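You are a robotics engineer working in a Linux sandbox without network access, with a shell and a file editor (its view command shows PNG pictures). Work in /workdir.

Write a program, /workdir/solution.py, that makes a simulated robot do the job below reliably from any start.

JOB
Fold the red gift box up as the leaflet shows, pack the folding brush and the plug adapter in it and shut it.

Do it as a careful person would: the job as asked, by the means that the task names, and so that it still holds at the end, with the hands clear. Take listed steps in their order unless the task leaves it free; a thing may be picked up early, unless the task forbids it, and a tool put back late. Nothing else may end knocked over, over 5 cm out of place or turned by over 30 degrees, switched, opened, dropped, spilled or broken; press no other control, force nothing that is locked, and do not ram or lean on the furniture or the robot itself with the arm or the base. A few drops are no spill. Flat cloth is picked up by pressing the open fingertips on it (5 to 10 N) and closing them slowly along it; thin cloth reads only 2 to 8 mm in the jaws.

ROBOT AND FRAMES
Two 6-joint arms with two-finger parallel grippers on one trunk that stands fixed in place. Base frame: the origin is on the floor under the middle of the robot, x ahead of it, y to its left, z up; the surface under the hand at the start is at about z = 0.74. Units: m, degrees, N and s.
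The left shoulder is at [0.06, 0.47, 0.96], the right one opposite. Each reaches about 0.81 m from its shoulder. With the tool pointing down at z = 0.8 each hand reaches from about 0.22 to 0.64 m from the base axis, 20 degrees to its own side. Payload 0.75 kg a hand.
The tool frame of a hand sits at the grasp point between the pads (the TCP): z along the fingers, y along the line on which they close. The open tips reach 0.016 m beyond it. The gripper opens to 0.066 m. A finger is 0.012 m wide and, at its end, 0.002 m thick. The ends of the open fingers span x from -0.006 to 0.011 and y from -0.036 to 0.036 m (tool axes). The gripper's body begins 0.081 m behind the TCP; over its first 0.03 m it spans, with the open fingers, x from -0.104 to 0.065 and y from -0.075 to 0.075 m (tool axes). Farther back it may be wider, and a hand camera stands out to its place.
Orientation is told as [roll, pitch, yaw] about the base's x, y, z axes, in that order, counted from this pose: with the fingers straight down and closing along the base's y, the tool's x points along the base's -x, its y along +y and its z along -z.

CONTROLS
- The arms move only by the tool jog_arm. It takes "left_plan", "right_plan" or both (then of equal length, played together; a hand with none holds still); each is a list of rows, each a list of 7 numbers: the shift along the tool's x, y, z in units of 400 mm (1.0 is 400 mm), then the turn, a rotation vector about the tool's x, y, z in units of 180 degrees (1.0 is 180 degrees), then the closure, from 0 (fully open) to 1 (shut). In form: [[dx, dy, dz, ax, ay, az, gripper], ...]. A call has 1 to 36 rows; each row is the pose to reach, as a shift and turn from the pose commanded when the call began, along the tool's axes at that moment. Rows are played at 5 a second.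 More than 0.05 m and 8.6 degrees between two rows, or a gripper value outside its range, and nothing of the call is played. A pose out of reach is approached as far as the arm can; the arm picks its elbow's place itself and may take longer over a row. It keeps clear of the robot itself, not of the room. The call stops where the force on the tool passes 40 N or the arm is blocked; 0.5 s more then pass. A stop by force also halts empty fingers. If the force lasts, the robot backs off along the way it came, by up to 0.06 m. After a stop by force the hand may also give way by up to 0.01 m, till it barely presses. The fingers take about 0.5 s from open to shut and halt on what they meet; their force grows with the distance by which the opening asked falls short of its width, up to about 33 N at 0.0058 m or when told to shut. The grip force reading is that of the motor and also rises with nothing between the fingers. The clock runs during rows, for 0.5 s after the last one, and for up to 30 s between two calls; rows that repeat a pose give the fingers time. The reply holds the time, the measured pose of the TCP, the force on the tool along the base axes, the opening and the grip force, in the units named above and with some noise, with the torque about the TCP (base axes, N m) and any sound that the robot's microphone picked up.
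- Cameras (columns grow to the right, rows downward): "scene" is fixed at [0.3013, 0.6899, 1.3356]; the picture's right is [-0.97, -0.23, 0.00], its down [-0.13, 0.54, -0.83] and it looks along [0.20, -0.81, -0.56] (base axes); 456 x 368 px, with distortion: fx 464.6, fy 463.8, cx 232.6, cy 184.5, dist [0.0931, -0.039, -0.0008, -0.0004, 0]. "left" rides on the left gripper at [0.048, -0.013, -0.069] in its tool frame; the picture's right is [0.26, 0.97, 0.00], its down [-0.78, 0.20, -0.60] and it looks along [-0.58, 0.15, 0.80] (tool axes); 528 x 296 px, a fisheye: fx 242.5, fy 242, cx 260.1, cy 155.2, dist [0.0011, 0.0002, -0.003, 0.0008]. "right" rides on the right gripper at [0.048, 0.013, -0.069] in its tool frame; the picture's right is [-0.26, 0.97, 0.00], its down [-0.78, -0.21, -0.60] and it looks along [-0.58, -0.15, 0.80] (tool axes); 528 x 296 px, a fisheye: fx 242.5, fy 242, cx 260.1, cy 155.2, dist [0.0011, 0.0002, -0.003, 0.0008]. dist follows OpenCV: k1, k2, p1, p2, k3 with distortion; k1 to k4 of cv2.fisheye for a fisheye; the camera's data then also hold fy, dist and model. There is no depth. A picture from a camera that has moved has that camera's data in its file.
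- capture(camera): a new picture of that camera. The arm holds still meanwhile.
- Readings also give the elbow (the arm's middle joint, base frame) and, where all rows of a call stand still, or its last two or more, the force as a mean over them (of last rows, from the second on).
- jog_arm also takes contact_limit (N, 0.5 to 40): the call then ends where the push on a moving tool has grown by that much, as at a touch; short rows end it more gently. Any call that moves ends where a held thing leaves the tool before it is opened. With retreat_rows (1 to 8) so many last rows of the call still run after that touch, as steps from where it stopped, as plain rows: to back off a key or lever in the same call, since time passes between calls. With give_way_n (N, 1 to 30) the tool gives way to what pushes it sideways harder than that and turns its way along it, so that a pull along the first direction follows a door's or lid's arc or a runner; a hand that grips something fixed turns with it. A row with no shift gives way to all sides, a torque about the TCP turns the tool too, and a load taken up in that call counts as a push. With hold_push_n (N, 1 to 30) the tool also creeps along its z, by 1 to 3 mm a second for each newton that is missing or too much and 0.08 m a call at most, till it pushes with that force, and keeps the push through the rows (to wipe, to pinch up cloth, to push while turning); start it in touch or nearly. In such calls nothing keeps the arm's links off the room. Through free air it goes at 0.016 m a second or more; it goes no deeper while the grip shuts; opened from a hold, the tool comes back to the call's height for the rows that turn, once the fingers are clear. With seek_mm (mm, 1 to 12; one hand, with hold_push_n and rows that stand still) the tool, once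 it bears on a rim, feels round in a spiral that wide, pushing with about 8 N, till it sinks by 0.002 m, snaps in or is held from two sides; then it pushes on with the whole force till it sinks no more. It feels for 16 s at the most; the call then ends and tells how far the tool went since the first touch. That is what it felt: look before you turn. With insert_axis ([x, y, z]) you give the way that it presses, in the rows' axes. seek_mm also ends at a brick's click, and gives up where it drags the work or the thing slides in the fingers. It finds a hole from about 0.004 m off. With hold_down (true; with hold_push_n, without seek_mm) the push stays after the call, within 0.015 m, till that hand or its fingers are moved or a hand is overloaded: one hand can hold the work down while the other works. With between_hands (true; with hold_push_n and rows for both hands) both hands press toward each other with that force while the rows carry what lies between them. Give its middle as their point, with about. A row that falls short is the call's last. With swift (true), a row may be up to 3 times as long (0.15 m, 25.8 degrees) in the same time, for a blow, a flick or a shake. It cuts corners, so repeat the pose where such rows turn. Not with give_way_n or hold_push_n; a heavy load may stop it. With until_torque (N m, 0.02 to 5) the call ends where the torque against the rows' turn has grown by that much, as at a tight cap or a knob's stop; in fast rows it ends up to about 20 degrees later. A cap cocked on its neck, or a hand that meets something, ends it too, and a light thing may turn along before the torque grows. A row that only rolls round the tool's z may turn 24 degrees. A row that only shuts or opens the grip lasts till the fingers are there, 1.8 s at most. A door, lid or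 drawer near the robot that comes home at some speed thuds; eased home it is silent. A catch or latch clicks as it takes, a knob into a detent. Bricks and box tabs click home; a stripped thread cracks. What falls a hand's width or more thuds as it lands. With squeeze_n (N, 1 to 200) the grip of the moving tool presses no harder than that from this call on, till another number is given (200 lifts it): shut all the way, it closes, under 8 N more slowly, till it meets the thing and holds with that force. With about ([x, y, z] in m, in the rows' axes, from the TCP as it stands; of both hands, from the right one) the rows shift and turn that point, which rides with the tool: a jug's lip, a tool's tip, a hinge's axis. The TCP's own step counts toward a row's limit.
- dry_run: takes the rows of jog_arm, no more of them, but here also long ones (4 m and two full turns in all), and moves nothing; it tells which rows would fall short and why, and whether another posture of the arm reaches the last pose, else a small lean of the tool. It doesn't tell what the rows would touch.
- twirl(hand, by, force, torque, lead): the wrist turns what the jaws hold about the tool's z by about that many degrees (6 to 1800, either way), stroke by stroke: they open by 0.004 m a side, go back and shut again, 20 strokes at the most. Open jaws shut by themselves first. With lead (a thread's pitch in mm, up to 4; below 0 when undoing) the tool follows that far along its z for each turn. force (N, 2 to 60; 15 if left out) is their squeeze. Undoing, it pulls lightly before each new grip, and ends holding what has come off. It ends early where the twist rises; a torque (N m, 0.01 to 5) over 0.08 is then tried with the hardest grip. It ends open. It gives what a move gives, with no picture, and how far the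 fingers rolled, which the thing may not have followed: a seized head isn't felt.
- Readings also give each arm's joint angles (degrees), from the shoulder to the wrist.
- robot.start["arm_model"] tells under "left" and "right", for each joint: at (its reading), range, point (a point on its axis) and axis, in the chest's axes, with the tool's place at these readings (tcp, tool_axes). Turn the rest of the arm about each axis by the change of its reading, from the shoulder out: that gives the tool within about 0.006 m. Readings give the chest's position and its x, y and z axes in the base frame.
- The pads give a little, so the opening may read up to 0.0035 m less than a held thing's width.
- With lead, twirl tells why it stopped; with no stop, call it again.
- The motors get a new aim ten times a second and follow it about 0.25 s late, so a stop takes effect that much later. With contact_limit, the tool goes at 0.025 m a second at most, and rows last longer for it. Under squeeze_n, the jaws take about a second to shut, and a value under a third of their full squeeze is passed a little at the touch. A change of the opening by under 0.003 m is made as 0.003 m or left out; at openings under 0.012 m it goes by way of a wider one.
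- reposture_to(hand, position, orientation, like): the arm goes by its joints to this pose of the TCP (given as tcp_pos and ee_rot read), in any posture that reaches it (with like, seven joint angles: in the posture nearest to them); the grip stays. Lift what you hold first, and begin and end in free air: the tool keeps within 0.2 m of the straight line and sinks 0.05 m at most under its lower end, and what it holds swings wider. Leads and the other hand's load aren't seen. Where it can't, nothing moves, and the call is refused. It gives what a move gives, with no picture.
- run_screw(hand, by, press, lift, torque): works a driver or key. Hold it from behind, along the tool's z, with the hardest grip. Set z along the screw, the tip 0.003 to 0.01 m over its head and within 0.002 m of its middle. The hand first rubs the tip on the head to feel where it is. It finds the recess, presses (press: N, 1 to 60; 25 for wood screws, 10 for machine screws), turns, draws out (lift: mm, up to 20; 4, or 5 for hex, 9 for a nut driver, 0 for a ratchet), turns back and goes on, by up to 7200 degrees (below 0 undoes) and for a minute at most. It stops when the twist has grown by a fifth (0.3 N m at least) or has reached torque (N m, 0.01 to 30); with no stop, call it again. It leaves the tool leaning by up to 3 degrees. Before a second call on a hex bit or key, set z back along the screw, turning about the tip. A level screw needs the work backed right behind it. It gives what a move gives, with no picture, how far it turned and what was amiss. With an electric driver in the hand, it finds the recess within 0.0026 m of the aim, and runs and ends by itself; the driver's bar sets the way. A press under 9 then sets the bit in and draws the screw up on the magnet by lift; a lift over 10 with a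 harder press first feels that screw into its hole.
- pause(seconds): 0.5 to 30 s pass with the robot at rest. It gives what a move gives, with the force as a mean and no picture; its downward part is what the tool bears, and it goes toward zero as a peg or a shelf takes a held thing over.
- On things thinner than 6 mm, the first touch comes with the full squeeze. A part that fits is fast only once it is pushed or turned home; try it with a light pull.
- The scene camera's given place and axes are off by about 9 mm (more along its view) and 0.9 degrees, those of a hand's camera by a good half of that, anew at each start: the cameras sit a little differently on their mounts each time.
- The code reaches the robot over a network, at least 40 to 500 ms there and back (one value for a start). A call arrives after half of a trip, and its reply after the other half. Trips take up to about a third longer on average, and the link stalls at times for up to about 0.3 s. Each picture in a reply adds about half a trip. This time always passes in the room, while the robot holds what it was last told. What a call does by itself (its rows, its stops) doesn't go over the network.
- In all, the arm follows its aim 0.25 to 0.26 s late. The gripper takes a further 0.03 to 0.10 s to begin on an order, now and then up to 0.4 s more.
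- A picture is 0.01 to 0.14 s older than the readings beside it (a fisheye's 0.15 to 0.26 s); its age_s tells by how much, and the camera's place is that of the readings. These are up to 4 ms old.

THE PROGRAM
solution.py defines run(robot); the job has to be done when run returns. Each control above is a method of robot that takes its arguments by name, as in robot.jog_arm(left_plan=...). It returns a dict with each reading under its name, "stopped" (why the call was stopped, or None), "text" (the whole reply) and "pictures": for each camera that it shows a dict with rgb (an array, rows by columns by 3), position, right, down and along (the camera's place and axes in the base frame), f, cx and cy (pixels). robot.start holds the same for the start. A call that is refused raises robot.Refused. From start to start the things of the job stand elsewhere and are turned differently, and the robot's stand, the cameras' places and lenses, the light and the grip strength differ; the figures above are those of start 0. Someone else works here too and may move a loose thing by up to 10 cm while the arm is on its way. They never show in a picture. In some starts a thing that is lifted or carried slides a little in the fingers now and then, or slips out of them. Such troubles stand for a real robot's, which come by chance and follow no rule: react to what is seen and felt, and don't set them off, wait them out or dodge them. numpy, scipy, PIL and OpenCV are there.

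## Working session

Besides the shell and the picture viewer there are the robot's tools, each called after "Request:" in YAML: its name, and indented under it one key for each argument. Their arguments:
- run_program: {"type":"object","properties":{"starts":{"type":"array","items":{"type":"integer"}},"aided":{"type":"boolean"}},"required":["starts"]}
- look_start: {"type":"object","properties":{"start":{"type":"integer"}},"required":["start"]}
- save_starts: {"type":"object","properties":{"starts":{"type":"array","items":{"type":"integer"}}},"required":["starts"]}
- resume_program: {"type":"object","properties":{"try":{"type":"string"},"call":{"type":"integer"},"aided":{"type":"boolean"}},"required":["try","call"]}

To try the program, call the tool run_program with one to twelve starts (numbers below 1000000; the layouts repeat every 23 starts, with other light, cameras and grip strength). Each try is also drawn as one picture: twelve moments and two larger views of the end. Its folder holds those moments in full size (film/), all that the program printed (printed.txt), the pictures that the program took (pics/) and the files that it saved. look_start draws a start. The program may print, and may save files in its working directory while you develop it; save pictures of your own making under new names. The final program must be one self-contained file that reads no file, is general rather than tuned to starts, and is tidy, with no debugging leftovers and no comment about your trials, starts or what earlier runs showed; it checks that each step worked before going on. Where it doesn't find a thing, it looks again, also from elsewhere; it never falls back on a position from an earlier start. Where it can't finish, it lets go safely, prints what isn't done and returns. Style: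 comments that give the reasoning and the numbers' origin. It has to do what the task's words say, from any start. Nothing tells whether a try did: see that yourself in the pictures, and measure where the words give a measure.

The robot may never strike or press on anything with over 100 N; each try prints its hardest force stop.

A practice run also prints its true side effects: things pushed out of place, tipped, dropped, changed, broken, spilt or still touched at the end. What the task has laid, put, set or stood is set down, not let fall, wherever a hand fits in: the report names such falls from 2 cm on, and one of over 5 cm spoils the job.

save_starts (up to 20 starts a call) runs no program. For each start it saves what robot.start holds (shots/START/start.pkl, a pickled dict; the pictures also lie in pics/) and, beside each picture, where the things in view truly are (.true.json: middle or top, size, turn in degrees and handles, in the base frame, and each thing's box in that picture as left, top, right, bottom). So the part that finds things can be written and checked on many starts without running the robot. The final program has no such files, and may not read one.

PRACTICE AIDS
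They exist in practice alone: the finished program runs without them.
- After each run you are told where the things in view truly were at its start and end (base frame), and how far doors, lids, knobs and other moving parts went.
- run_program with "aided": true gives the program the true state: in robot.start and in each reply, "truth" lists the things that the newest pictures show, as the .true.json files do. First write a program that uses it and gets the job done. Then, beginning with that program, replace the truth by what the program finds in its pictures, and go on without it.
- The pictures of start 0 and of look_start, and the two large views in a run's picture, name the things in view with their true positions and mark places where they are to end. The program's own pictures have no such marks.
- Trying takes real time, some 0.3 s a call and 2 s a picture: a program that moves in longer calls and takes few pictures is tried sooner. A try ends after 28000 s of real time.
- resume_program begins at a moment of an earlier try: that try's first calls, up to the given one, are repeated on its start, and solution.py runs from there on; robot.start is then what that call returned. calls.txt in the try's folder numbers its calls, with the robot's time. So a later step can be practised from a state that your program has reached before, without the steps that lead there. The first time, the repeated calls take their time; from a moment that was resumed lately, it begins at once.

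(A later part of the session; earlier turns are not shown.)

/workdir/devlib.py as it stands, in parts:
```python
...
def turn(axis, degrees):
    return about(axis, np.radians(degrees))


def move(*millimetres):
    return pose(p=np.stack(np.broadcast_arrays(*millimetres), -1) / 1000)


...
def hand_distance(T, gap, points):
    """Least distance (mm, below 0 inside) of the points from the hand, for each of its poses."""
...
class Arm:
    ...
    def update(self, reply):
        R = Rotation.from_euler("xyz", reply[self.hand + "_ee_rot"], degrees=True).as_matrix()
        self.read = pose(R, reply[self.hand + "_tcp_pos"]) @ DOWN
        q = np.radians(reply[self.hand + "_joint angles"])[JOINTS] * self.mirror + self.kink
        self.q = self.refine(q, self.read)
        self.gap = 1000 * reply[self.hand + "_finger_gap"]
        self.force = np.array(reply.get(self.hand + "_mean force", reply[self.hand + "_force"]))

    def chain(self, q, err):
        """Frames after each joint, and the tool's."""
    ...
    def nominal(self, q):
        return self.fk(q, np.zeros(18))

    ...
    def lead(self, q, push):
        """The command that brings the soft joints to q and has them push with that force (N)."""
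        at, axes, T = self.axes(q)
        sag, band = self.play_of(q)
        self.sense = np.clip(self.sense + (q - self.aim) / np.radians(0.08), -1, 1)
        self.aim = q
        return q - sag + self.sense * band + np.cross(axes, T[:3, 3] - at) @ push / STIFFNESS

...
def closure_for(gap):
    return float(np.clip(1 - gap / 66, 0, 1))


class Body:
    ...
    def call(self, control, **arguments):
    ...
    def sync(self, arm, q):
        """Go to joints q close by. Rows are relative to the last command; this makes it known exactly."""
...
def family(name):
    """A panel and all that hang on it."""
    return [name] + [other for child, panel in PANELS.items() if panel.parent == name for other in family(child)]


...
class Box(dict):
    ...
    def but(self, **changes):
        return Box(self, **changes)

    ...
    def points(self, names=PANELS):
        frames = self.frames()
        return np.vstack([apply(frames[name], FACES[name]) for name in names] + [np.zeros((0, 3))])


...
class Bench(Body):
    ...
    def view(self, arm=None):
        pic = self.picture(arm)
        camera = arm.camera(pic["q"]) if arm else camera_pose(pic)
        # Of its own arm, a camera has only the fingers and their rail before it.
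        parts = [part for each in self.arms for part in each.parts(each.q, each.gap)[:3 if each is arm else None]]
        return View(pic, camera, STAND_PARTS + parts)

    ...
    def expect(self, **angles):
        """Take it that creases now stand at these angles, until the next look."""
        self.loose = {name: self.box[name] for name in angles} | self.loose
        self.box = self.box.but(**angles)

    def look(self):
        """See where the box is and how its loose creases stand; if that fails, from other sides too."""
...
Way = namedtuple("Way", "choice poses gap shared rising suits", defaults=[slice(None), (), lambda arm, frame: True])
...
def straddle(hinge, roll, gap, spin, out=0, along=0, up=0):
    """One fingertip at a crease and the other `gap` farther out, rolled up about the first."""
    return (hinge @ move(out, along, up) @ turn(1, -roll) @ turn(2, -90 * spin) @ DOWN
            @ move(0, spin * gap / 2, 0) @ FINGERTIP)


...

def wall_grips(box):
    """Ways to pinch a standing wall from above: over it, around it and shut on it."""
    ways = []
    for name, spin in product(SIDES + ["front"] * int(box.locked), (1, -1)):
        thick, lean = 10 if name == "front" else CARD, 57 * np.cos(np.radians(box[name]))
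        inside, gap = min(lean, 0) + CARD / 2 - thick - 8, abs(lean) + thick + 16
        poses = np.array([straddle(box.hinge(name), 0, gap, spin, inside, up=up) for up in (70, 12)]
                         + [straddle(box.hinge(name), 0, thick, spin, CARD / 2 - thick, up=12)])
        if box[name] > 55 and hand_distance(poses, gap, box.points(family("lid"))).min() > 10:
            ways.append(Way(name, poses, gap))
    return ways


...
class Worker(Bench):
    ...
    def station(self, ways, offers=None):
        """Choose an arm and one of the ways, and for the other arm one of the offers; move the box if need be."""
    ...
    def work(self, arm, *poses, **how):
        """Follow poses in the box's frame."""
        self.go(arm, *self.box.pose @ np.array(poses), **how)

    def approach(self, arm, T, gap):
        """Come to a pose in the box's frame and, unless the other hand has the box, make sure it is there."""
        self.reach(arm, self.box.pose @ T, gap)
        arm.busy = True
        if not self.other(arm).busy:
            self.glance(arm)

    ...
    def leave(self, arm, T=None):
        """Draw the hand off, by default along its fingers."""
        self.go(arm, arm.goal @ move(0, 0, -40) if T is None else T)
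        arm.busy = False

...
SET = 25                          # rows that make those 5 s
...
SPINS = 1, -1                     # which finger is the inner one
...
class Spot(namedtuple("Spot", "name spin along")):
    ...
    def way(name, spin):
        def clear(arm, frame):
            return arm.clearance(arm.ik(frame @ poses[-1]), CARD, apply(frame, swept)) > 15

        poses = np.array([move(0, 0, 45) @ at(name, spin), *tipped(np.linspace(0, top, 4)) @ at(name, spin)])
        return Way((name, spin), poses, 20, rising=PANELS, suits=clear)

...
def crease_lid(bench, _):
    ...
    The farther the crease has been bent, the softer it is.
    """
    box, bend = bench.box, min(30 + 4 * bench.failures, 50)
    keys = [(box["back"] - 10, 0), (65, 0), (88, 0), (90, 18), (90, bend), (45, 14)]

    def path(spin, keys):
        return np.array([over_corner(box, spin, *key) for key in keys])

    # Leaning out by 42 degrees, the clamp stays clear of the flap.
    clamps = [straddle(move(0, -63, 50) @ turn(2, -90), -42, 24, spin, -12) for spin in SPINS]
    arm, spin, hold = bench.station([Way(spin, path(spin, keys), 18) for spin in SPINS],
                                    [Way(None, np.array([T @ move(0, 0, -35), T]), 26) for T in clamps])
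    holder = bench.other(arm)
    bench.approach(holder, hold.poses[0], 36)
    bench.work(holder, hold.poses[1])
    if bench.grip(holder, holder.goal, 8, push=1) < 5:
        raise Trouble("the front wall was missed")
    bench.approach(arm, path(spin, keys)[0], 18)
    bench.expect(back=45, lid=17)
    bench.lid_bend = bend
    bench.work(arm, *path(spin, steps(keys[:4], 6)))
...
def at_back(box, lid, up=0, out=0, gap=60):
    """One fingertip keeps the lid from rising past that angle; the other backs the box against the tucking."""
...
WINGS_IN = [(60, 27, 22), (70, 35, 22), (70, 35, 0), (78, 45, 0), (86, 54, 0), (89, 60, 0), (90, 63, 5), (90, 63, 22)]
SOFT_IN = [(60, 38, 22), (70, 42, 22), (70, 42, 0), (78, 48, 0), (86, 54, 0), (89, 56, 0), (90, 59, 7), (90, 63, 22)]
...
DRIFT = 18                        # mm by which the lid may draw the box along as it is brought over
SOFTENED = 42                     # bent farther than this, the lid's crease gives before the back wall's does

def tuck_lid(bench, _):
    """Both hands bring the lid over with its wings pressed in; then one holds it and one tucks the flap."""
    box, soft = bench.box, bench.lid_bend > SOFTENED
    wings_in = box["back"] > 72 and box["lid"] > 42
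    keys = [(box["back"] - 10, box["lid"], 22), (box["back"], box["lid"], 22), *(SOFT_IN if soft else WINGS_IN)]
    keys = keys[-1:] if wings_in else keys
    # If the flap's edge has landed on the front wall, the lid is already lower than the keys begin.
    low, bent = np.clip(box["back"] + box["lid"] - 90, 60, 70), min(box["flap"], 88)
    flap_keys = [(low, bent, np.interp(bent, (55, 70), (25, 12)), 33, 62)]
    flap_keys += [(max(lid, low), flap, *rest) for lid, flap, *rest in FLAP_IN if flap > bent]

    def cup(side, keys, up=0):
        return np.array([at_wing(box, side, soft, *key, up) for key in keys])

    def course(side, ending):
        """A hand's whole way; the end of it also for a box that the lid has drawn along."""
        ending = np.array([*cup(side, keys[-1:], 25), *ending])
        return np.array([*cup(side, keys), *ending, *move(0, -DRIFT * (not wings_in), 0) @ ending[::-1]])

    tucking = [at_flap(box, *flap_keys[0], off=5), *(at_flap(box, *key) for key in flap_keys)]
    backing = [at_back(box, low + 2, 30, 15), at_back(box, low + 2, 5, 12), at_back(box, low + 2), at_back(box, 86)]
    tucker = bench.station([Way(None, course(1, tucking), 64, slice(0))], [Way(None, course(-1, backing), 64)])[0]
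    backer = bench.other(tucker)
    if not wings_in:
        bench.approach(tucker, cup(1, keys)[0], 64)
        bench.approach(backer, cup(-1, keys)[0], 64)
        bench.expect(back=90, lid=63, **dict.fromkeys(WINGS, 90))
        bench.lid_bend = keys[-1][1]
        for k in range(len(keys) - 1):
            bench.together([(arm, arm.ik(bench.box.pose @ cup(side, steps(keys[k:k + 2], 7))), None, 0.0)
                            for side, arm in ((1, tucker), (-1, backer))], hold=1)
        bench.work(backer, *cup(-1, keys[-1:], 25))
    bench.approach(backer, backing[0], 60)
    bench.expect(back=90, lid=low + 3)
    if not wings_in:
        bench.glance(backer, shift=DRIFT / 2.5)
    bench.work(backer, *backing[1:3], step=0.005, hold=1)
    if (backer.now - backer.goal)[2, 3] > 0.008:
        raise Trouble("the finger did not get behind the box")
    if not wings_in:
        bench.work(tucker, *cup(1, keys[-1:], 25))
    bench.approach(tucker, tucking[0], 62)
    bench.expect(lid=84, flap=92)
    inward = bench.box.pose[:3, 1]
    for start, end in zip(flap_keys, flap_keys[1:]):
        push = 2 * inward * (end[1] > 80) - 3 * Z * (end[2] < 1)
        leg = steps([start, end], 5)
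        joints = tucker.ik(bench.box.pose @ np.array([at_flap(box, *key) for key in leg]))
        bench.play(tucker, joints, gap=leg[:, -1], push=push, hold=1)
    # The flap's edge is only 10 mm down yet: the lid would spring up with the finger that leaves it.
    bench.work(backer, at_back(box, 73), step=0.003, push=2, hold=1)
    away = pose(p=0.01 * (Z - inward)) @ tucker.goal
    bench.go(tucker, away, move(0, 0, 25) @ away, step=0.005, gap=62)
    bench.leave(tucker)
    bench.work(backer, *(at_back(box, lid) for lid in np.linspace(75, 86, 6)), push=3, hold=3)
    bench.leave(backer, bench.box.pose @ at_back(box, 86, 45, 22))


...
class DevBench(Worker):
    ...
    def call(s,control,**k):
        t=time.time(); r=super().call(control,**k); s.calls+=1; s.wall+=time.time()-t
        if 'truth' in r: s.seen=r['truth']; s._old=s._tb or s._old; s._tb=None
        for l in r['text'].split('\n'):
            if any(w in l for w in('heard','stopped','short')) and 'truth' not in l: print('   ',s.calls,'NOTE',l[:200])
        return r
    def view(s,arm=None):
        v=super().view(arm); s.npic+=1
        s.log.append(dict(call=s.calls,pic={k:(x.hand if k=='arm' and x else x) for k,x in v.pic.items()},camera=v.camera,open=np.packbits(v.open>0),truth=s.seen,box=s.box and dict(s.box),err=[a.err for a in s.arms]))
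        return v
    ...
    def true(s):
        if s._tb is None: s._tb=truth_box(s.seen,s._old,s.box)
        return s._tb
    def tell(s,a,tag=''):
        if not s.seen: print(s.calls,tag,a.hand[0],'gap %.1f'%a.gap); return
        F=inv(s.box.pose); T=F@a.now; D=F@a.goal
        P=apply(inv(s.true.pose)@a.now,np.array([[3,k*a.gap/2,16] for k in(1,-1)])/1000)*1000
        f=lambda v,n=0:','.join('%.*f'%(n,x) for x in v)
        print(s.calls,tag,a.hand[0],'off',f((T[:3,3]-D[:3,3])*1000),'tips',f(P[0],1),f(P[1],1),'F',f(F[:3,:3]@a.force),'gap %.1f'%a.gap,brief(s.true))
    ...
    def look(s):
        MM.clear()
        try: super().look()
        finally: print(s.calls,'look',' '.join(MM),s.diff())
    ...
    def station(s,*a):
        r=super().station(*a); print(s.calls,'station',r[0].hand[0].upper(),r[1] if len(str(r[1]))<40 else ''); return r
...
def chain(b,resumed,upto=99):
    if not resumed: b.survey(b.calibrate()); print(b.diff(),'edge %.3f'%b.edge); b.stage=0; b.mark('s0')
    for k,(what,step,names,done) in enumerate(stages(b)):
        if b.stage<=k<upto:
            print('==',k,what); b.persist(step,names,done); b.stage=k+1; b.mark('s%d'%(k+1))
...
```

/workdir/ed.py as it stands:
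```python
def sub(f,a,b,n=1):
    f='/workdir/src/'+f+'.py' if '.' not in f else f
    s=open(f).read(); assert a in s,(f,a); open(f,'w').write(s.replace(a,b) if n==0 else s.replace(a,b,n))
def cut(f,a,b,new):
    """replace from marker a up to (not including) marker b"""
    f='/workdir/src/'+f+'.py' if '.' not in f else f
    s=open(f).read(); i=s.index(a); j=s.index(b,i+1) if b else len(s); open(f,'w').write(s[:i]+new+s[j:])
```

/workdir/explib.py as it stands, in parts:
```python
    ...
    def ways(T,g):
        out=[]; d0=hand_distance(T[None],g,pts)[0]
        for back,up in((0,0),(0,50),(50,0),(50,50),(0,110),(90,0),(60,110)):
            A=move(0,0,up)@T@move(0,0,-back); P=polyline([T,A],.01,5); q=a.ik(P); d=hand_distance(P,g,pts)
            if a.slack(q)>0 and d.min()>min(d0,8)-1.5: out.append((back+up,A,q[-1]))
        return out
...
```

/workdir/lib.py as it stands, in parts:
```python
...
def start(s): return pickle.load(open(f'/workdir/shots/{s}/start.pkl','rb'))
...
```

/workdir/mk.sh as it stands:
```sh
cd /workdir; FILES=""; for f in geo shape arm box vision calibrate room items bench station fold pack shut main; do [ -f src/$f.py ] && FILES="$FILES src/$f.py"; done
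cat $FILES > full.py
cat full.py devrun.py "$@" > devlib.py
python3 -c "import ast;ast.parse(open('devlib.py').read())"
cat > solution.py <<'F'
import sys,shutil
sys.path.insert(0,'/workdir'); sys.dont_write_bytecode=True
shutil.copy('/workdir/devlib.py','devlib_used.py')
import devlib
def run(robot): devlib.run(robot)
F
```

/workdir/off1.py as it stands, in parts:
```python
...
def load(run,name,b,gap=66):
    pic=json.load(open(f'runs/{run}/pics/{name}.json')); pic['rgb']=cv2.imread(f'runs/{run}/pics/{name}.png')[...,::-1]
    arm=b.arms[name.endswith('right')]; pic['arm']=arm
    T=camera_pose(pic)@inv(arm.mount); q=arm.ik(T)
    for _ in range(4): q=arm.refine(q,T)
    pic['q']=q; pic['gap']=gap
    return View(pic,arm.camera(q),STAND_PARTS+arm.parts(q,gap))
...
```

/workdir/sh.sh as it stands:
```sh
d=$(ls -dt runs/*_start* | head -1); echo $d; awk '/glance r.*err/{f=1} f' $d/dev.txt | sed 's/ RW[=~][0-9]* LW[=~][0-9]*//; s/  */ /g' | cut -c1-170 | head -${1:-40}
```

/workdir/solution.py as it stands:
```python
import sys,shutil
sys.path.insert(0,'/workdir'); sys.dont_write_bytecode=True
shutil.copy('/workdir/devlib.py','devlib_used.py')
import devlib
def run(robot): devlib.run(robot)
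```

```bash
cd /workdir && for d in runs/143_start*; do echo "## $d"; awk '/== 10/{f=1} /== 11/{f=0} f' $d/dev.txt | awk '/glance r.*err/{g=1} g' | sed 's/ RW[=~][0-9]* LW[=~][0-9]*//; s/  */ /g; s/ F [-0-9,]* gap [0-9.]*//; s/ tips / /' | cut -c1-120 | awk 'NR>=17&&NR<=18' ; done; echo; awk '/== 10/{f=1} f' runs/143_start41/dev.txt | awk '/817 look/{g=1} g' | sed 's/ RW[=~][0-9]* LW[=~][0-9]*//; s/  */ /g; s/ F [-0-9,]* gap [0-9.]*//; s/ tips / /' | cut -c1-120;  grep -h "^[0-9]* r off" runs/143_start41/dev.txt | grep "^81[01]"
```

```text
## runs/143_start41
810 r off 1,2,-0 -14.0,70.2,36.5 -13.5,17.7,65.1 (387 11 90.2) back=90 lid=83 flap=96
811 r off -0,0,1 -15.0,90.9,82.3 -15.2,38.3,110.8 (387 11 90.1) back=86 lid=76 flap=96
## runs/143_start500
788 r off 1,2,1 -11.9,66.1,37.4 -13.1,13.6,66.0 (408 15 91.2) back=90 lid=84 flap=95
789 r off 2,-0,0 -9.9,85.9,81.9 -11.2,33.2,110.2 (408 14 91.2) back=87 lid=84 flap=94
## runs/143_start501
802 r off 1,2,-1 -10.5,70.5,36.2 -10.3,18.6,64.6 (401 14 89.6) back=90 lid=86 flap=94
803 r off 0,-2,1 -10.3,88.8,83.1 -10.7,37.0,111.2 (401 14 89.6) back=90 lid=86 flap=94
## runs/143_start502
837 r off 2,2,0 -11.4,74.1,37.1 -11.4,21.3,65.7 (396 53 80.3) back=88 lid=88 flap=91
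838 r off 1,1,-1 -10.5,94.8,80.8 -10.9,42.2,109.2 (395 51 80.6) back=88 lid=88 flap=91
## runs/143_start503
778 r off 2,2,2 -11.8,72.2,38.8 -12.6,19.1,67.8 (394 51 79.3) back=90 lid=82 flap=96
779 r off 0,1,2 -12.8,93.0,83.7 -13.8,40.1,112.3 (394 51 79.4) back=90 lid=82 flap=96
## runs/143_start504
807 r off 2,2,1 -9.8,67.4,37.6 -10.9,14.7,66.3 (384 73 79.7) back=90 lid=84 flap=95
808 r off 1,-0,1 -10.6,86.7,82.6 -12.0,34.2,111.1 (384 73 79.7) back=90 lid=84 flap=95
## runs/143_start505
802 r off 2,1,2 -5.2,68.2,38.1 -4.8,15.0,66.9 (393 45 78.8) back=90 lid=84 flap=95
803 r off -1,1,-2 -8.0,89.6,80.0 -7.8,36.6,108.4 (393 45 78.9) back=90 lid=84 flap=95
## runs/143_start64
822 r off 1,1,0 -13.1,69.7,36.9 -13.5,16.8,65.6 (391 17 90.4) back=90 lid=84 flap=96
823 r off 1,-1,0 -12.1,89.1,81.8 -13.1,36.6,110.2 (391 17 90.4) back=90 lid=84 flap=95
## runs/143_start854652
825 r off 2,0,2 -11.2,72.3,38.3 -11.3,19.2,67.2 (375 13 90.0) back=90 lid=82 flap=96
826 r off 0,-0,-0 -13.3,93.8,81.4 -13.7,41.0,110.0 (375 13 90.0) back=90 lid=82 flap=96
## runs/143_start87
768 r off 1,1,-0 -11.0,69.5,36.4 -11.1,17.6,64.7 (398 11 89.3) back=90 lid=85 flap=94
769 r off 0,-1,-0 -10.7,90.3,81.7 -11.4,38.3,109.8 (398 11 89.3) back=90 lid=86 flap=94

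817 look 0.003 0.003 0.003 (387 8 90.2) back=86 lid=77 flap=94 | err 1 -3 -0.1 RFE-4
817 station L None
821 glance r 0.035 0.5 -0.9 0.1 
822 r off 2,2,0 -12.0,71.5,44.7 -11.9,21.7,77.8 (390 12 90.3) back=86 lid=76 flap=96
826 l off -1,3,1 4.1,7.2,93.6 4.2,-51.3,72.6 (392 11 89.8) back=86 lid=74 flap=101
827 l off -1,1,2 3.8,13.3,88.8 3.9,-41.0,72.2 (392 12 90.0) back=86 lid=74 flap=119
828 l off -0,1,1 4.4,4.7,89.6 4.0,-34.7,73.0 (391 12 90.3) back=86 lid=74 flap=131
829 l off 0,3,-2 4.6,4.4,85.9 4.3,-33.7,69.3 (391 12 90.3) back=86 lid=74 flap=132
830 l off -1,5,-3 3.9,3.6,85.5 3.6,-33.5,67.8 (391 12 90.2) back=86 lid=75 flap=131
831 l off -2,8,-3 3.8,3.1,85.8 3.7,-35.2,69.8 (392 11 89.9) back=86 lid=74 flap=130
832 r off 3,0,0 -10.3,72.0,44.3 -10.1,22.0,77.0 (392 11 90.0) back=86 lid=75 flap=130
833 l off -0,-0,-2 5.4,-5.9,126.3 5.3,-62.9,103.4 (392 11 90.0) back=86 lid=75 flap=96
834 l off -2,-1,-1 23.0,-19.7,159.9 23.1,-76.8,137.0 (392 11 90.0) back=86 lid=75 flap=96
835 r off 2,0,1 -11.2,71.9,37.9 -10.9,19.0,66.6 (392 11 90.0) back=87 lid=85 flap=93
836 r off 1,-0,-0 -12.6,93.0,81.3 -12.4,40.5,109.9 (392 11 90.0) back=87 lid=85 flap=93
842 look 0.002 0.002 0.002 (392 8 89.8) back=88 lid=86 flap=99 | err 0 -3 -0.1 flap+6 RFE-4
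MARK s11 842 pics 145 wall 748 cpu 67 sim 1550
== 11 press the lid flush
842 station L 150
846 glance l 0.002 -0.4 0.0 -0.2 
848 l off -0,1,-1 -3.5,-38.9,60.8 -3.5,-38.9,60.8 (392 11 90.0) back=88 lid=93 flap=87
849 l off -1,0,-1 7.4,-46.6,98.3 7.4,-46.6,98.3 (391 11 90.1) back=88 lid=93 flap=87
853 look 0.003 0.003 0.003 (392 9 90.0) back=88 lid=93 flap=90 | err 1 -2 -0.1 RFE-4
MARK s12 853 pics 148 wall 758 cpu 67 sim 1570
```

```bash
cd /workdir && cat > exp.py <<'E'
import json
OPT=json.load(open('/workdir/opt.json'))
def body(b,resumed):
    if not resumed: chain(b,resumed,10); b.verbose=True; return chain(b,True,12)
    for a in b.arms: a.update(b.robot.start); a.closure=closure_for(a.gap); a.aim=a.q; a.busy=False; a.command=a.nominal(a.lead(a.q,np.zeros(3)))
    b.seen=b.robot.start.get('truth',b.seen); b._tb=None; b.box=b.box.but(x=388,y=11,yaw=89,back=90,lid=84,flap=92,left_wing=88,right_wing=88)
    b.view(b.arms[1]); b.tell(b.arms[1],'start'); b.view(b.arms[0]); b.tell(b.arms[1],'start');  b.view(); b.tell(b.arms[1],'start')
    b.box=b.box.but(**{k:b.true[k] for k in ('x','y','yaw')})
    r=b.arms[1]; r.busy=True; b.verbose=True
    b.leave(r, b.box.pose @ at_back(b.box, 86, 45, 22))
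    for a in b.arms: b.sync(a,a.q)
    b.expect(**{k:b.true[k] for k in ('back','lid','flap')}); b.look()
    b.failures=1
    if OPT.get('go'): chain(b,True,12)
E
sh mk.sh exp.py; echo '{}' > opt.json; sed -n 810,822p runs/142_start854652/calls.txt
```

```text
810 1569.0 s jog_arm
811 1571.0 s jog_arm
812 1572.9 s jog_arm
813 1574.4 s jog_arm
814 1576.9 s jog_arm
815 1578.2 s jog_arm
816 1580.7 s jog_arm
817 1582.2 s jog_arm
818 1584.4 s jog_arm
819 1585.3 s reposture_to
820 1590.7 s jog_arm
821 1591.6 s reposture_to
822 1591.8 s capture
```

Request:
resume_program:
  try: "142_start854652"
  call: 816
  aided: true

```text
start 854652: the program ran to its end; ended at 1597 s after 13 calls; force stops 0; side effects: none; picture: runs/145_start854652/film.png
truly, at the start (base frame, m): red gift box middle [0.351, -0.144, 0.741], turned 21.0 degrees; folding brush middle [0.553, 0.026, 0.75], turned 32.0 degrees; red gift box inside top [0.35, -0.142, 0.743], turned 21.0 degrees; plug adapter middle [0.57, -0.083, 0.751], turned -131.0 degrees; red gift box right lid wing middle [0.383, 0.071, 0.741], turned to 0.0 degrees (shut 90.0, open 0.0); red gift box lid flap middle [0.253, 0.109, 0.741], turned to -0.0 degrees (shut 90.0, open 0.0); red gift box lid middle [0.284, 0.029, 0.741], turned to -0.0 degrees (shut 90.0, open 0.0); short finger middle [0.465, 0.145, 0.76], turned -90.0 degrees; long finger middle [0.465, 0.195, 0.766], turned -90.0 degrees; red gift box inner wall middle [0.408, -0.291, 0.741], turned to -0.0 degrees (shut 90.0, open 0.0); red gift box right back ear middle [0.429, -0.014, 0.741], turned to 0.0 degrees (shut 90.0, open 0.0); long finger middle [0.515, 0.145, 0.766], turned -90.0 degrees; red gift box back wall middle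 [0.316, -0.055, 0.741], turned to -0.0 degrees (shut 90.0, open 0.0); red gift box wall top middle [0.397, -0.262, 0.741], turned to -0.0 degrees (shut 90.0, open 0.0); short finger middle [0.515, 0.195, 0.76], turned -90.0 degrees; red gift box front wall middle [0.385, -0.232, 0.741], turned to -0.0 degrees (shut 90.0, open 0.0)
truly, at the end (base frame, m): red gift box left lid wing middle [0.386, -0.08, 0.782], turned to 88.0 degrees (shut 90.0, open 0.0); red gift box left back ear middle [0.325, -0.054, 0.77], turned to 89.6 degrees (shut 90.0, open 0.0); red gift box right lid wing middle [0.389, 0.096, 0.782], turned to 88.0 degrees (shut 90.0, open 0.0); red gift box left side middle [0.388, -0.084, 0.77], turned to 89.2 degrees (shut 90.0, open 0.0); red gift box lid middle [0.383, 0.008, 0.803], turned to 87.1 degrees (shut 90.0, open 0.0); red gift box right side middle [0.39, 0.1, 0.77], turned to 89.2 degrees (shut 90.0, open 0.0); red gift box back wall middle [0.322, 0.009, 0.77], turned to 89.1 degrees (shut 90.0, open 0.0); red gift box wall top middle [0.453, 0.007, 0.799], turned to 81.0 degrees (shut 90.0, open 0.0); short finger middle [0.465, 0.145, 0.76], turned -90.0 degrees; long finger middle [0.465, 0.195, 0.766], turned -90.0 degrees; red gift box inner wall middle [0.449, 0.007, 0.771], turned to 98.2 degrees (shut 90.0, open 0.0); red gift box front wall middle [0.456, 0.007, 0.77], turned to 89.6 degrees (shut 90.0, open 0.0); long finger middle [0.515, 0.145, 0.766], turned -90.0 degrees; short finger middle [0.515, 0.195, 0.76], turned -90.0 degrees; long finger middle [0.565, 0.145, 0.766], turned -90.0 degrees; short finger middle [0.565, 0.195, 0.76], turned -90.0 degrees
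truly, parts that move: red gift box right lid wing turns from 90 (shut) to 0 (open) degrees: 0 at the start, 0 to 96.5 on the way, 88 at the end; red gift box lid flap turns from 90 (shut) to 0 (open) degrees: -0 at the start, -0 to 131.8 on the way, 92.4 at the end; red gift box lid turns from 90 (shut) to 0 (open) degrees: -0 at the start, -0 to 87.1 on the way, 87.1 at the end; red gift box inner wall turns from 90 (shut) to 0 (open) degrees: -0 at the start, -0 to 98.3 on the way, 98.2 at the end; red gift box right back ear turns from 90 (shut) to 0 (open) degrees: 0 at the start, 0 to 90 on the way, 90 at the end; red gift box back wall turns from 90 (shut) to 0 (open) degrees: -0 at the start, -0 to 90.4 on the way, 89.1 at the end; red gift box wall top turns from 90 (shut) to 0 (open) degrees: -0 at the start, -0 to 81 on the way, 81 at the end; red gift box front wall turns from 90 (shut) to 0 (open) degrees: -0 at the start, -0 to 89.6 on the way, 89.6 at the end
```

```bash
cd /workdir; d=$(ls -dt runs/*_start* | head -1); echo $d; sed 's/  */ /g; s/ F [-0-9,]* gap [0-9.]*//; s/ tips / /' $d/dev.txt | cut -c1-150 | head -90
```

```text
runs/145_start854652
760 start r off 0,0,0 -11.9,71.1,37.5 -11.9,18.3,66.3 (391 12 89.0) back=90 lid=84 flap=96 RW=88 LW=88
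761 start r off 0,0,0 -11.9,71.1,37.5 -11.9,18.3,66.3 (391 12 89.0) back=90 lid=84 flap=96 RW=88 LW=88
762 start r off 0,0,0 -11.8,71.1,37.5 -11.9,18.4,66.3 (391 12 89.0) back=90 lid=84 flap=96 RW=88 LW=88
763 r off -7,-3,-19 -13.1,84.8,62.8 -13.1,31.8,90.2 (389 8 89.3) back=89 lid=87 flap=92 RW=88 LW=88
772 look 0.004 0.004 0.004 (389 7 89.2) back=93 lid=87 flap=92 RW=88 LW=88 | err -0 -1 -0.1 LS-4 back+4
```

```bash
cd /workdir && cat > exp.py <<'E'
import json
OPT=json.load(open('/workdir/opt.json'))
def body(b,resumed):
    if not resumed: chain(b,resumed,10); b.verbose=True; return chain(b,True,12)
    for a in b.arms: a.update(b.robot.start); a.closure=closure_for(a.gap); a.aim=a.q; a.busy=False; a.command=a.nominal(a.lead(a.q,np.zeros(3)))
    b.seen=b.robot.start.get('truth',b.seen); b._tb=None; b.box=b.box.but(x=388,y=11,yaw=89,back=90,lid=84,flap=92,left_wing=88,right_wing=88)
    b.view(b.arms[1]); b.tell(b.arms[1],'start')
    for k in range(OPT.get('wait',0)): b.call('pause',seconds=1); b.view(b.arms[1]); b.tell(b.arms[1],'wait')
    if not OPT.get('go'): return
    for a in b.arms: b.sync(a,a.q)
    b.view(); b.view(b.arms[0])
    b.box=b.box.but(**{k:b.true[k] for k in ('x','y','yaw')}); b.verbose=True
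    b.expect(**{k:b.true[k] for k in ('back','lid','flap')}); b.look(); b.lid_bend=OPT.get('bend',63)
    chain(b,True,12)
E
sh mk.sh exp.py; echo '{"wait":4}' > opt.json
```

```text
(no output)
```

Request:
resume_program:
  try: "142_start854652"
  call: 817
  aided: true

```text
start 854652: the program ran to its end; ended at 1591 s after 9 calls; force stops 0; side effects: none; picture: runs/146_start854652/film.png
truly, at the start (base frame, m): red gift box middle [0.351, -0.144, 0.741], turned 21.0 degrees; folding brush middle [0.553, 0.026, 0.75], turned 32.0 degrees; red gift box inside top [0.35, -0.142, 0.743], turned 21.0 degrees; plug adapter middle [0.57, -0.083, 0.751], turned -131.0 degrees; red gift box right lid wing middle [0.383, 0.071, 0.741], turned to 0.0 degrees (shut 90.0, open 0.0); red gift box lid flap middle [0.253, 0.109, 0.741], turned to -0.0 degrees (shut 90.0, open 0.0); red gift box lid middle [0.284, 0.029, 0.741], turned to -0.0 degrees (shut 90.0, open 0.0); short finger middle [0.465, 0.145, 0.76], turned -90.0 degrees; long finger middle [0.465, 0.195, 0.766], turned -90.0 degrees; red gift box inner wall middle [0.408, -0.291, 0.741], turned to -0.0 degrees (shut 90.0, open 0.0); red gift box right back ear middle [0.429, -0.014, 0.741], turned to 0.0 degrees (shut 90.0, open 0.0); long finger middle [0.515, 0.145, 0.766], turned -90.0 degrees; red gift box back wall middle [0.316, -0.055, 0.741], turned to -0.0 degrees (shut 90.0, open 0.0); red gift box wall top middle [0.397, -0.262, 0.741], turned to -0.0 degrees (shut 90.0, open 0.0); short finger middle [0.515, 0.195, 0.76], turned -90.0 degrees; red gift box front wall middle [0.385, -0.232, 0.741], turned to -0.0 degrees (shut 90.0, open 0.0)
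truly, at the end (base frame, m): red gift box middle [0.391, 0.011, 0.741], turned 89.0 degrees; red gift box inside top [0.39, 0.011, 0.743], turned 89.0 degrees; plug adapter middle [0.407, -0.006, 0.754], turned 0.0 degrees; red gift box lid middle [0.355, 0.012, 0.843], turned to 54.5 degrees (shut 90.0, open 0.0); red gift box lid flap middle [0.417, 0.011, 0.876], turned to 76.6 degrees (shut 90.0, open 0.0); red gift box back wall middle [0.319, 0.013, 0.77], turned to 78.1 degrees (shut 90.0, open 0.0); red gift box left back ear middle [0.326, -0.05, 0.77], turned to 88.8 degrees (shut 90.0, open 0.0); red gift box left lid wing middle [0.371, -0.077, 0.831], turned to 86.0 degrees (shut 90.0, open 0.0); red gift box wall top middle [0.455, 0.01, 0.799], turned to 81.0 degrees (shut 90.0, open 0.0); red gift box left side middle [0.39, -0.08, 0.77], turned to 89.2 degrees (shut 90.0, open 0.0); red gift box inner wall middle [0.451, 0.011, 0.771], turned to 98.2 degrees (shut 90.0, open 0.0); red gift box front wall middle [0.458, 0.01, 0.77], turned to 89.6 degrees (shut 90.0, open 0.0); red gift box right side middle [0.393, 0.103, 0.77], turned to 89.2 degrees (shut 90.0, open 0.0); short finger middle [0.465, 0.145, 0.76], turned -90.0 degrees; long finger middle [0.515, 0.145, 0.766], turned -90.0 degrees; long finger middle [0.465, 0.195, 0.766], turned -90.0 degrees
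truly, parts that move: red gift box right lid wing turns from 90 (shut) to 0 (open) degrees: 0 at the start, 0 to 0 on the way, 0 at the end; red gift box lid flap turns from 90 (shut) to 0 (open) degrees: -0 at the start, -0 to 95.6 on the way, 76.6 at the end; red gift box lid turns from 90 (shut) to 0 (open) degrees: -0 at the start, -0 to 83.5 on the way, 54.5 at the end; red gift box inner wall turns from 90 (shut) to 0 (open) degrees: -0 at the start, -0 to 98.2 on the way, 98.2 at the end; red gift box right back ear turns from 90 (shut) to 0 (open) degrees: 0 at the start, 0 to 0 on the way, 0 at the end; red gift box back wall turns from 90 (shut) to 0 (open) degrees: -0 at the start, -0 to 90.4 on the way, 78.1 at the end; red gift box wall top turns from 90 (shut) to 0 (open) degrees: -0 at the start, -0 to 81 on the way, 81 at the end; red gift box front wall turns from 90 (shut) to 0 (open) degrees: -0 at the start, -0 to 89.6 on the way, 89.6 at the end
```

```bash
cd /workdir; d=$(ls -dt runs/*_start* | head -1); echo $d; sed 's/  */ /g; s/ F [-0-9,]* gap [0-9.]*//; s/ tips / /' $d/dev.txt | cut -c1-150 | head -90
```

```text
runs/146_start854652
760 start r off 0,0,0 -11.6,92.7,80.6 -11.9,40.2,109.1 (391 11 89.0) back=78 lid=54 flap=77 RW~70 LW=86
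762 wait r off -0,0,0 -12.0,92.8,80.6 -12.4,40.4,109.1 (391 11 89.0) back=78 lid=54 flap=77 RW~70 LW=86
764 wait r off -1,0,0 -12.1,93.1,80.7 -12.5,40.7,109.2 (391 11 89.0) back=78 lid=54 flap=77 RW~70 LW=86
766 wait r off -1,1,0 -12.5,93.3,80.7 -12.7,40.9,109.2 (391 11 89.0) back=78 lid=54 flap=77 RW~70 LW=86
768 wait r off -1,1,0 -12.6,93.5,80.9 -12.9,41.1,109.4 (391 11 89.0) back=78 lid=54 flap=77 RW~70 LW=86
```

```bash
cd /workdir && grep -n "^SET" src/*.py; cat > exp.py <<'E'
import json
OPT=json.load(open('/workdir/opt.json'))
def body(b,resumed):
    if not resumed: chain(b,resumed,10); b.verbose=True; return chain(b,True,12)
    for a in b.arms: a.update(b.robot.start); a.closure=closure_for(a.gap); a.aim=a.q; a.busy=False
    for a in b.arms: b.sync(a,a.q)
    b.seen=b.robot.start.get('truth',b.seen); b._tb=None; b.box=b.box.but(x=388,y=11,yaw=89,back=90,lid=73,flap=92,left_wing=88,right_wing=88)
    r=b.arms[1]; b.view(r); b.tell(r,'start')
    if OPT.get('deep'):
        box=b.box=b.box.but(x=388.5,y=11.1,yaw=88.84); b.verbose=True; r.busy=True
        for A,H in OPT['deep']:
            b.work(r,*(at_back(box,lid) for lid in np.linspace(75,A,7)),push=3,hold=H)
            b.leave(r, b.box.pose @ at_back(box, 86, 45, 22)); b.view(r); b.tell(r,'left')
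        return
    b.view(); b.view(b.arms[0])
    b.box=b.box.but(**{k:b.true[k] for k in ('x','y','yaw')}); b.verbose=True
    b.expect(**{k:b.true[k] for k in ('back','lid','flap')}); b.look(); b.lid_bend=OPT.get('bend',63)
    chain(b,True,12)
E
sh mk.sh exp.py; echo '{"deep":[[86,3]]}' > opt.json
cat > dl.sh <<'E'
d=$(ls -dt runs/*_start* | head -1); echo $d; sed 's/ RW[=~]8[0-9]* LW[=~]8[0-9]*//; s/  */ /g; s/ F [-0-9,]* gap [0-9.]*//; s/ tips / /' $d/dev.txt | cut -c1-130 | head -${1:-90}
E
```

```text
src/fold.py:7:SET = 25                          # rows that make those 5 s
```

Request:
resume_program:
  try: "142_start854652"
  call: 815
  aided: true

```text
start 854652: the program ran to its end; ended at 1585 s after 6 calls; force stops 0; side effects: none; picture: runs/147_start854652/film.png
truly, at the start (base frame, m): red gift box middle [0.351, -0.144, 0.741], turned 21.0 degrees; folding brush middle [0.553, 0.026, 0.75], turned 32.0 degrees; red gift box inside top [0.35, -0.142, 0.743], turned 21.0 degrees; plug adapter middle [0.57, -0.083, 0.751], turned -131.0 degrees; red gift box right lid wing middle [0.383, 0.071, 0.741], turned to 0.0 degrees (shut 90.0, open 0.0); red gift box lid flap middle [0.253, 0.109, 0.741], turned to -0.0 degrees (shut 90.0, open 0.0); red gift box lid middle [0.284, 0.029, 0.741], turned to -0.0 degrees (shut 90.0, open 0.0); short finger middle [0.465, 0.145, 0.76], turned -90.0 degrees; long finger middle [0.465, 0.195, 0.766], turned -90.0 degrees; red gift box inner wall middle [0.408, -0.291, 0.741], turned to -0.0 degrees (shut 90.0, open 0.0); red gift box right back ear middle [0.429, -0.014, 0.741], turned to 0.0 degrees (shut 90.0, open 0.0); long finger middle [0.515, 0.145, 0.766], turned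 -90.0 degrees; red gift box back wall middle [0.316, -0.055, 0.741], turned to -0.0 degrees (shut 90.0, open 0.0); red gift box wall top middle [0.397, -0.262, 0.741], turned to -0.0 degrees (shut 90.0, open 0.0); short finger middle [0.515, 0.195, 0.76], turned -90.0 degrees; red gift box front wall middle [0.385, -0.232, 0.741], turned to -0.0 degrees (shut 90.0, open 0.0)
truly, at the end (base frame, m): red gift box middle [0.391, 0.012, 0.741], turned 89.0 degrees; folding brush middle [0.352, 0.011, 0.753], turned -91.0 degrees; red gift box inside top [0.39, 0.012, 0.743], turned 89.0 degrees; plug adapter middle [0.407, -0.006, 0.754], turned 0.0 degrees; red gift box lid middle [0.359, 0.012, 0.841], turned to 55.1 degrees (shut 90.0, open 0.0); red gift box lid flap middle [0.422, 0.011, 0.872], turned to 76.7 degrees (shut 90.0, open 0.0); red gift box back wall middle [0.32, 0.013, 0.77], turned to 80.0 degrees (shut 90.0, open 0.0); red gift box left back ear middle [0.327, -0.05, 0.77], turned to 88.9 degrees (shut 90.0, open 0.0); red gift box left lid wing middle [0.374, -0.076, 0.828], turned to 86.5 degrees (shut 90.0, open 0.0); red gift box right back ear middle [0.329, 0.075, 0.77], turned to 88.9 degrees (shut 90.0, open 0.0); red gift box wall top middle [0.455, 0.011, 0.799], turned to 81.0 degrees (shut 90.0, open 0.0); red gift box right lid wing middle [0.377, 0.1, 0.829], turned to 86.2 degrees (shut 90.0, open 0.0); red gift box left side middle [0.39, -0.08, 0.77], turned to 89.2 degrees (shut 90.0, open 0.0); red gift box inner wall middle [0.451, 0.011, 0.771], turned to 98.2 degrees (shut 90.0, open 0.0); red gift box front wall middle [0.458, 0.011, 0.77], turned to 89.6 degrees (shut 90.0, open 0.0); red gift box right side middle [0.393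, 0.104, 0.77], turned to 89.2 degrees (shut 90.0, open 0.0)
truly, parts that move: red gift box right lid wing turns from 90 (shut) to 0 (open) degrees: 0 at the start, 0 to 96.5 on the way, 86.2 at the end; red gift box lid flap turns from 90 (shut) to 0 (open) degrees: -0 at the start, -0 to 131.8 on the way, 76.7 at the end; red gift box lid turns from 90 (shut) to 0 (open) degrees: -0 at the start, -0 to 84.5 on the way, 55.1 at the end; red gift box inner wall turns from 90 (shut) to 0 (open) degrees: -0 at the start, -0 to 98.3 on the way, 98.2 at the end; red gift box right back ear turns from 90 (shut) to 0 (open) degrees: 0 at the start, 0 to 90 on the way, 88.9 at the end; red gift box back wall turns from 90 (shut) to 0 (open) degrees: -0 at the start, -0 to 90.4 on the way, 80 at the end; red gift box wall top turns from 90 (shut) to 0 (open) degrees: -0 at the start, -0 to 81 on the way, 81 at the end; red gift box front wall turns from 90 (shut) to 0 (open) degrees: -0 at the start, -0 to 89.6 on the way, 89.6 at the end
```

```bash
cd /workdir; sh dl.sh; echo '{"deep":[[91,3]]}' > opt.json
```

```text
runs/147_start854652
762 start r off 1,-1,2 -10.3,70.7,45.5 -10.8,20.7,78.0 (391 12 89.1) back=90 lid=71 flap=100
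763 r off 0,1,-0 -10.0,71.3,36.6 -10.1,18.4,65.2 (391 12 89.0) back=90 lid=84 flap=95
764 r off 1,0,-0 -9.3,92.1,81.5 -9.5,39.7,110.1 (391 12 89.1) back=80 lid=55 flap=77
765 left r off 1,0,-0 -9.3,92.1,81.5 -9.5,39.7,110.1 (391 12 89.1) back=80 lid=55 flap=77
```

Request:
resume_program:
  try: "142_start854652"
  call: 815
  aided: true

```text
start 854652: the program ran to its end; ended at 1585 s after 6 calls; force stops 0; side effects: none; picture: runs/148_start854652/film.png
truly, at the start (base frame, m): red gift box middle [0.351, -0.144, 0.741], turned 21.0 degrees; folding brush middle [0.553, 0.026, 0.75], turned 32.0 degrees; red gift box inside top [0.35, -0.142, 0.743], turned 21.0 degrees; plug adapter middle [0.57, -0.083, 0.751], turned -131.0 degrees; red gift box right lid wing middle [0.383, 0.071, 0.741], turned to 0.0 degrees (shut 90.0, open 0.0); red gift box lid flap middle [0.253, 0.109, 0.741], turned to -0.0 degrees (shut 90.0, open 0.0); red gift box lid middle [0.284, 0.029, 0.741], turned to -0.0 degrees (shut 90.0, open 0.0); short finger middle [0.465, 0.145, 0.76], turned -90.0 degrees; long finger middle [0.465, 0.195, 0.766], turned -90.0 degrees; red gift box inner wall middle [0.408, -0.291, 0.741], turned to -0.0 degrees (shut 90.0, open 0.0); red gift box right back ear middle [0.429, -0.014, 0.741], turned to 0.0 degrees (shut 90.0, open 0.0); long finger middle [0.515, 0.145, 0.766], turned -90.0 degrees; red gift box back wall middle [0.316, -0.055, 0.741], turned to -0.0 degrees (shut 90.0, open 0.0); red gift box wall top middle [0.397, -0.262, 0.741], turned to -0.0 degrees (shut 90.0, open 0.0); short finger middle [0.515, 0.195, 0.76], turned -90.0 degrees; red gift box front wall middle [0.385, -0.232, 0.741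], turned to -0.0 degrees (shut 90.0, open 0.0)
truly, at the end (base frame, m): red gift box middle [0.391, 0.012, 0.741], turned 89.0 degrees; red gift box back wall middle [0.325, 0.013, 0.77], turned to 90.4 degrees (shut 90.0, open 0.0); red gift box lid middle [0.387, 0.012, 0.798], turned to 89.8 degrees (shut 90.0, open 0.0); red gift box left back ear middle [0.327, -0.049, 0.77], turned to 90.0 degrees (shut 90.0, open 0.0); red gift box wall top middle [0.455, 0.011, 0.799], turned to 81.0 degrees (shut 90.0, open 0.0); red gift box left lid wing middle [0.388, -0.076, 0.777], turned to 88.1 degrees (shut 90.0, open 0.0); red gift box lid flap middle [0.448, 0.011, 0.774], turned to 90.5 degrees (shut 90.0, open 0.0); red gift box left side middle [0.39, -0.08, 0.77], turned to 89.2 degrees (shut 90.0, open 0.0); red gift box inner wall middle [0.451, 0.011, 0.771], turned to 98.2 degrees (shut 90.0, open 0.0); red gift box front wall middle [0.458, 0.011, 0.77], turned to 89.6 degrees (shut 90.0, open 0.0); red gift box right side middle [0.393, 0.104, 0.77], turned to 89.2 degrees (shut 90.0, open 0.0); red gift box left front ear middle [0.454, -0.051, 0.77], turned to 89.6 degrees (shut 90.0, open 0.0); short finger middle [0.465, 0.145, 0.76], turned -90.0 degrees; long finger middle [0.515, 0.145, 0.766], turned -90.0 degrees; long finger middle [0.465, 0.195, 0.766], turned -90.0 degrees; long finger middle [0.565, 0.145, 0.766], turned -90.0 degrees
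truly, parts that move: red gift box right lid wing turns from 90 (shut) to 0 (open) degrees: 0 at the start, 0 to 0 on the way, 0 at the end; red gift box lid flap turns from 90 (shut) to 0 (open) degrees: -0 at the start, -0 to 100.6 on the way, 90.5 at the end; red gift box lid turns from 90 (shut) to 0 (open) degrees: -0 at the start, -0 to 89.8 on the way, 89.8 at the end; red gift box inner wall turns from 90 (shut) to 0 (open) degrees: -0 at the start, -0 to 98.2 on the way, 98.2 at the end; red gift box right back ear turns from 90 (shut) to 0 (open) degrees: 0 at the start, 0 to 0 on the way, 0 at the end; red gift box back wall turns from 90 (shut) to 0 (open) degrees: -0 at the start, -0 to 90.4 on the way, 90.4 at the end; red gift box wall top turns from 90 (shut) to 0 (open) degrees: -0 at the start, -0 to 81 on the way, 81 at the end; red gift box front wall turns from 90 (shut) to 0 (open) degrees: -0 at the start, -0 to 89.6 on the way, 89.6 at the end
```

```bash
cd /workdir; sh dl.sh
```

```text
runs/148_start854652
762 start r off 1,-1,2 -10.3,70.8,45.5 -10.8,20.7,78.0 (391 12 89.0) back=90 lid=71 flap=100 RW~70 LW=88
763 r off 0,1,0 -10.0,71.2,32.5 -10.0,18.1,60.6 (391 12 89.1) back=90 lid=90 flap=90 RW~70 LW=88
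764 r off 0,1,-1 -9.7,92.9,80.9 -10.0,40.4,109.3 (391 12 89.1) back=90 lid=90 flap=90 RW~70 LW=88
765 left r off 0,1,-1 -9.7,92.9,80.9 -10.0,40.4,109.3 (391 12 89.1) back=90 lid=90 flap=90 RW~70 LW=88
```

```bash
cd /workdir && cat > e.py <<'E'
from ed import *
sub('shut','''    wings_in = box["back"] > 72 and box["lid"] > 42
    keys = [(box["back"] - 10, box["lid"], 22), (box["back"], box["lid"], 22), *(SOFT_IN if soft else WINGS_IN)]
    keys = keys[-1:] if wings_in else keys
''','''    # A lid that has sprung open again keeps its wings in, but its back wall leans out by about 12 degrees.
    wings_in = box["back"] > 72 and box["lid"] > 42
    over = wings_in and box["back"] + box["lid"] > 149
    keys = [(box["back"] - 10, box["lid"], 22), (box["back"], box["lid"], 22), *(SOFT_IN if soft else WINGS_IN)]
    keys = keys[-1:] if over else keys[:2] + keys[-1:] if wings_in else keys
    out = over * max(57 * np.cos(np.radians(box["back"])), 0)
''')
sub('shut','-DRIFT * (not wings_in)','-DRIFT * (not over)')
sub('shut','''    backing = [at_back(box, low + 2, 30, 15), at_back(box, low + 2, 5, 12), at_back(box, low + 2), at_back(box, 86)]
''','''    backing = [at_back(box, low + 2, 30, 15 + out), at_back(box, low + 2, 5, 12 + out), at_back(box, low + 2),
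               at_back(box, LEVEL)]
''')
sub('shut','''    if not wings_in:
        bench.approach(tucker''','''    if not over:
        bench.approach(tucker''')
sub('shut','''    if not wings_in:
        bench.glance''','''    if not over:
        bench.glance''')
sub('shut','''    if not wings_in:
        bench.work(tucker''','''    if not over:
        bench.work(tucker''')
sub('shut','''    bench.expect(back=90, lid=low + 3)
''','''    bench.expect(back=box["back"] if over else 90, lid=box["lid"] if over else low + 3)
''')
sub('shut','bench.expect(lid=84, flap=92)','bench.expect(back=90, lid=88, flap=92)')
sub('shut','''np.linspace(75, 86, 6)), push=3, hold=3)''','''np.linspace(75, LEVEL, 8)), push=3, hold=SET)''')
sub('shut','''SOFTENED = 42 ''','''LEVEL = 91                        # the lid ends up to 4 degrees short of its aim; from under 86 it may spring open
SOFTENED = 42 ''')
sub('shut','''    # Leaning out by 42 degrees, the clamp stays clear of the flap.
    clamps = [straddle(move(0, -63, 50) @ turn(2, -90), -42, 24, spin, -12) for spin in SPINS]
    arm, spin, hold = bench.station([Way(spin, path(spin, keys), 18) for spin in SPINS],
                                    [Way(None, np.array([T @ move(0, 0, -35), T]), 26) for T in clamps])
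''','''    arm, spin, hold = bench.station([Way(spin, path(spin, keys), 18) for spin in SPINS], front_clamps())
''')
sub('station','''def wall_grips(box):
''','''def front_clamps():
    """Ways to pinch the double wall's top with a hand that leans out by 42 degrees, clear of the flap."""
    clamps = [straddle(move(0, -63, 50) @ turn(2, -90), -42, 24, spin, -12) for spin in SPINS]
    return [Way("front", np.array([T @ move(0, 0, -35), T, T]), 26) for T in clamps]


def wall_grips(box):
''')
sub('station','''        if box[name] > 55 and hand_distance(poses, gap, box.points(family("lid"))).min() > 10:
            ways.append(Way(name, poses, gap))
    return ways
''','''        ways += [Way(name, poses, gap)] * int(box[name] > 55)

    def clear(ways):
        return [way for way in ways if hand_distance(way.poses, way.gap, box.points(family("lid"))).min() > 10]

    return clear(ways) or clear(front_clamps() * int(box.locked))
''')
E
python e.py; grep -n "SPINS =" src/*.py; grep -n "def family" -A6 src/*.py; sh mk.sh exp.py; echo '{}' > opt.json
python - <<'E'
import devlib,pickle; from devlib import *
b=pickle.load(open('runs/143_start854652/ck_s10_759.pkl','rb'))
for a in ((44,15,50),(78,55,76),(80,55,77),(86,62,77),(90,62,50),(88,70,76),(90,85,95)):
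    B=b.box.but(back=a[0],lid=a[1],flap=a[2]); print(a,[(w.choice,w.gap) for w in wall_grips(B)],[round(hand_distance(w.poses,w.gap,B.points(family('lid'))).min()) for w in front_clamps()])
E
```

```text
src/fold.py:9:SPINS = 1, -1                     # which finger is the inner one
src/box.py:43:def family(name):
src/box.py-44-    """A panel and all that hang on it."""
src/box.py-45-    return [name] + [other for child, panel in PANELS.items() if panel.parent == name for other in family(child)]
src/box.py-46-
src/box.py-47-
src/box.py-48-def border(corners, step):
src/box.py-49-    """Points along a polygon, with the direction in which it goes on from each."""
(44, 15, 50) [('right_side', np.float64(19.956473358011912)), ('left_side', np.float64(22.08588918117927)), ('front', np.float64(27.99383961102513)), ('front', np.float64(27.99383961102513))] [152, 152]
(78, 55, 76) [('front', 26), ('front', 26)] [27, 27]
(80, 55, 77) [('front', 26), ('front', 26)] [22, 22]
(86, 62, 77) [] [-4, -4]
(90, 62, 50) [] [-11, -11]
(88, 70, 76) [] [-3, -3]
(90, 85, 95) [] [-2, -2]
```

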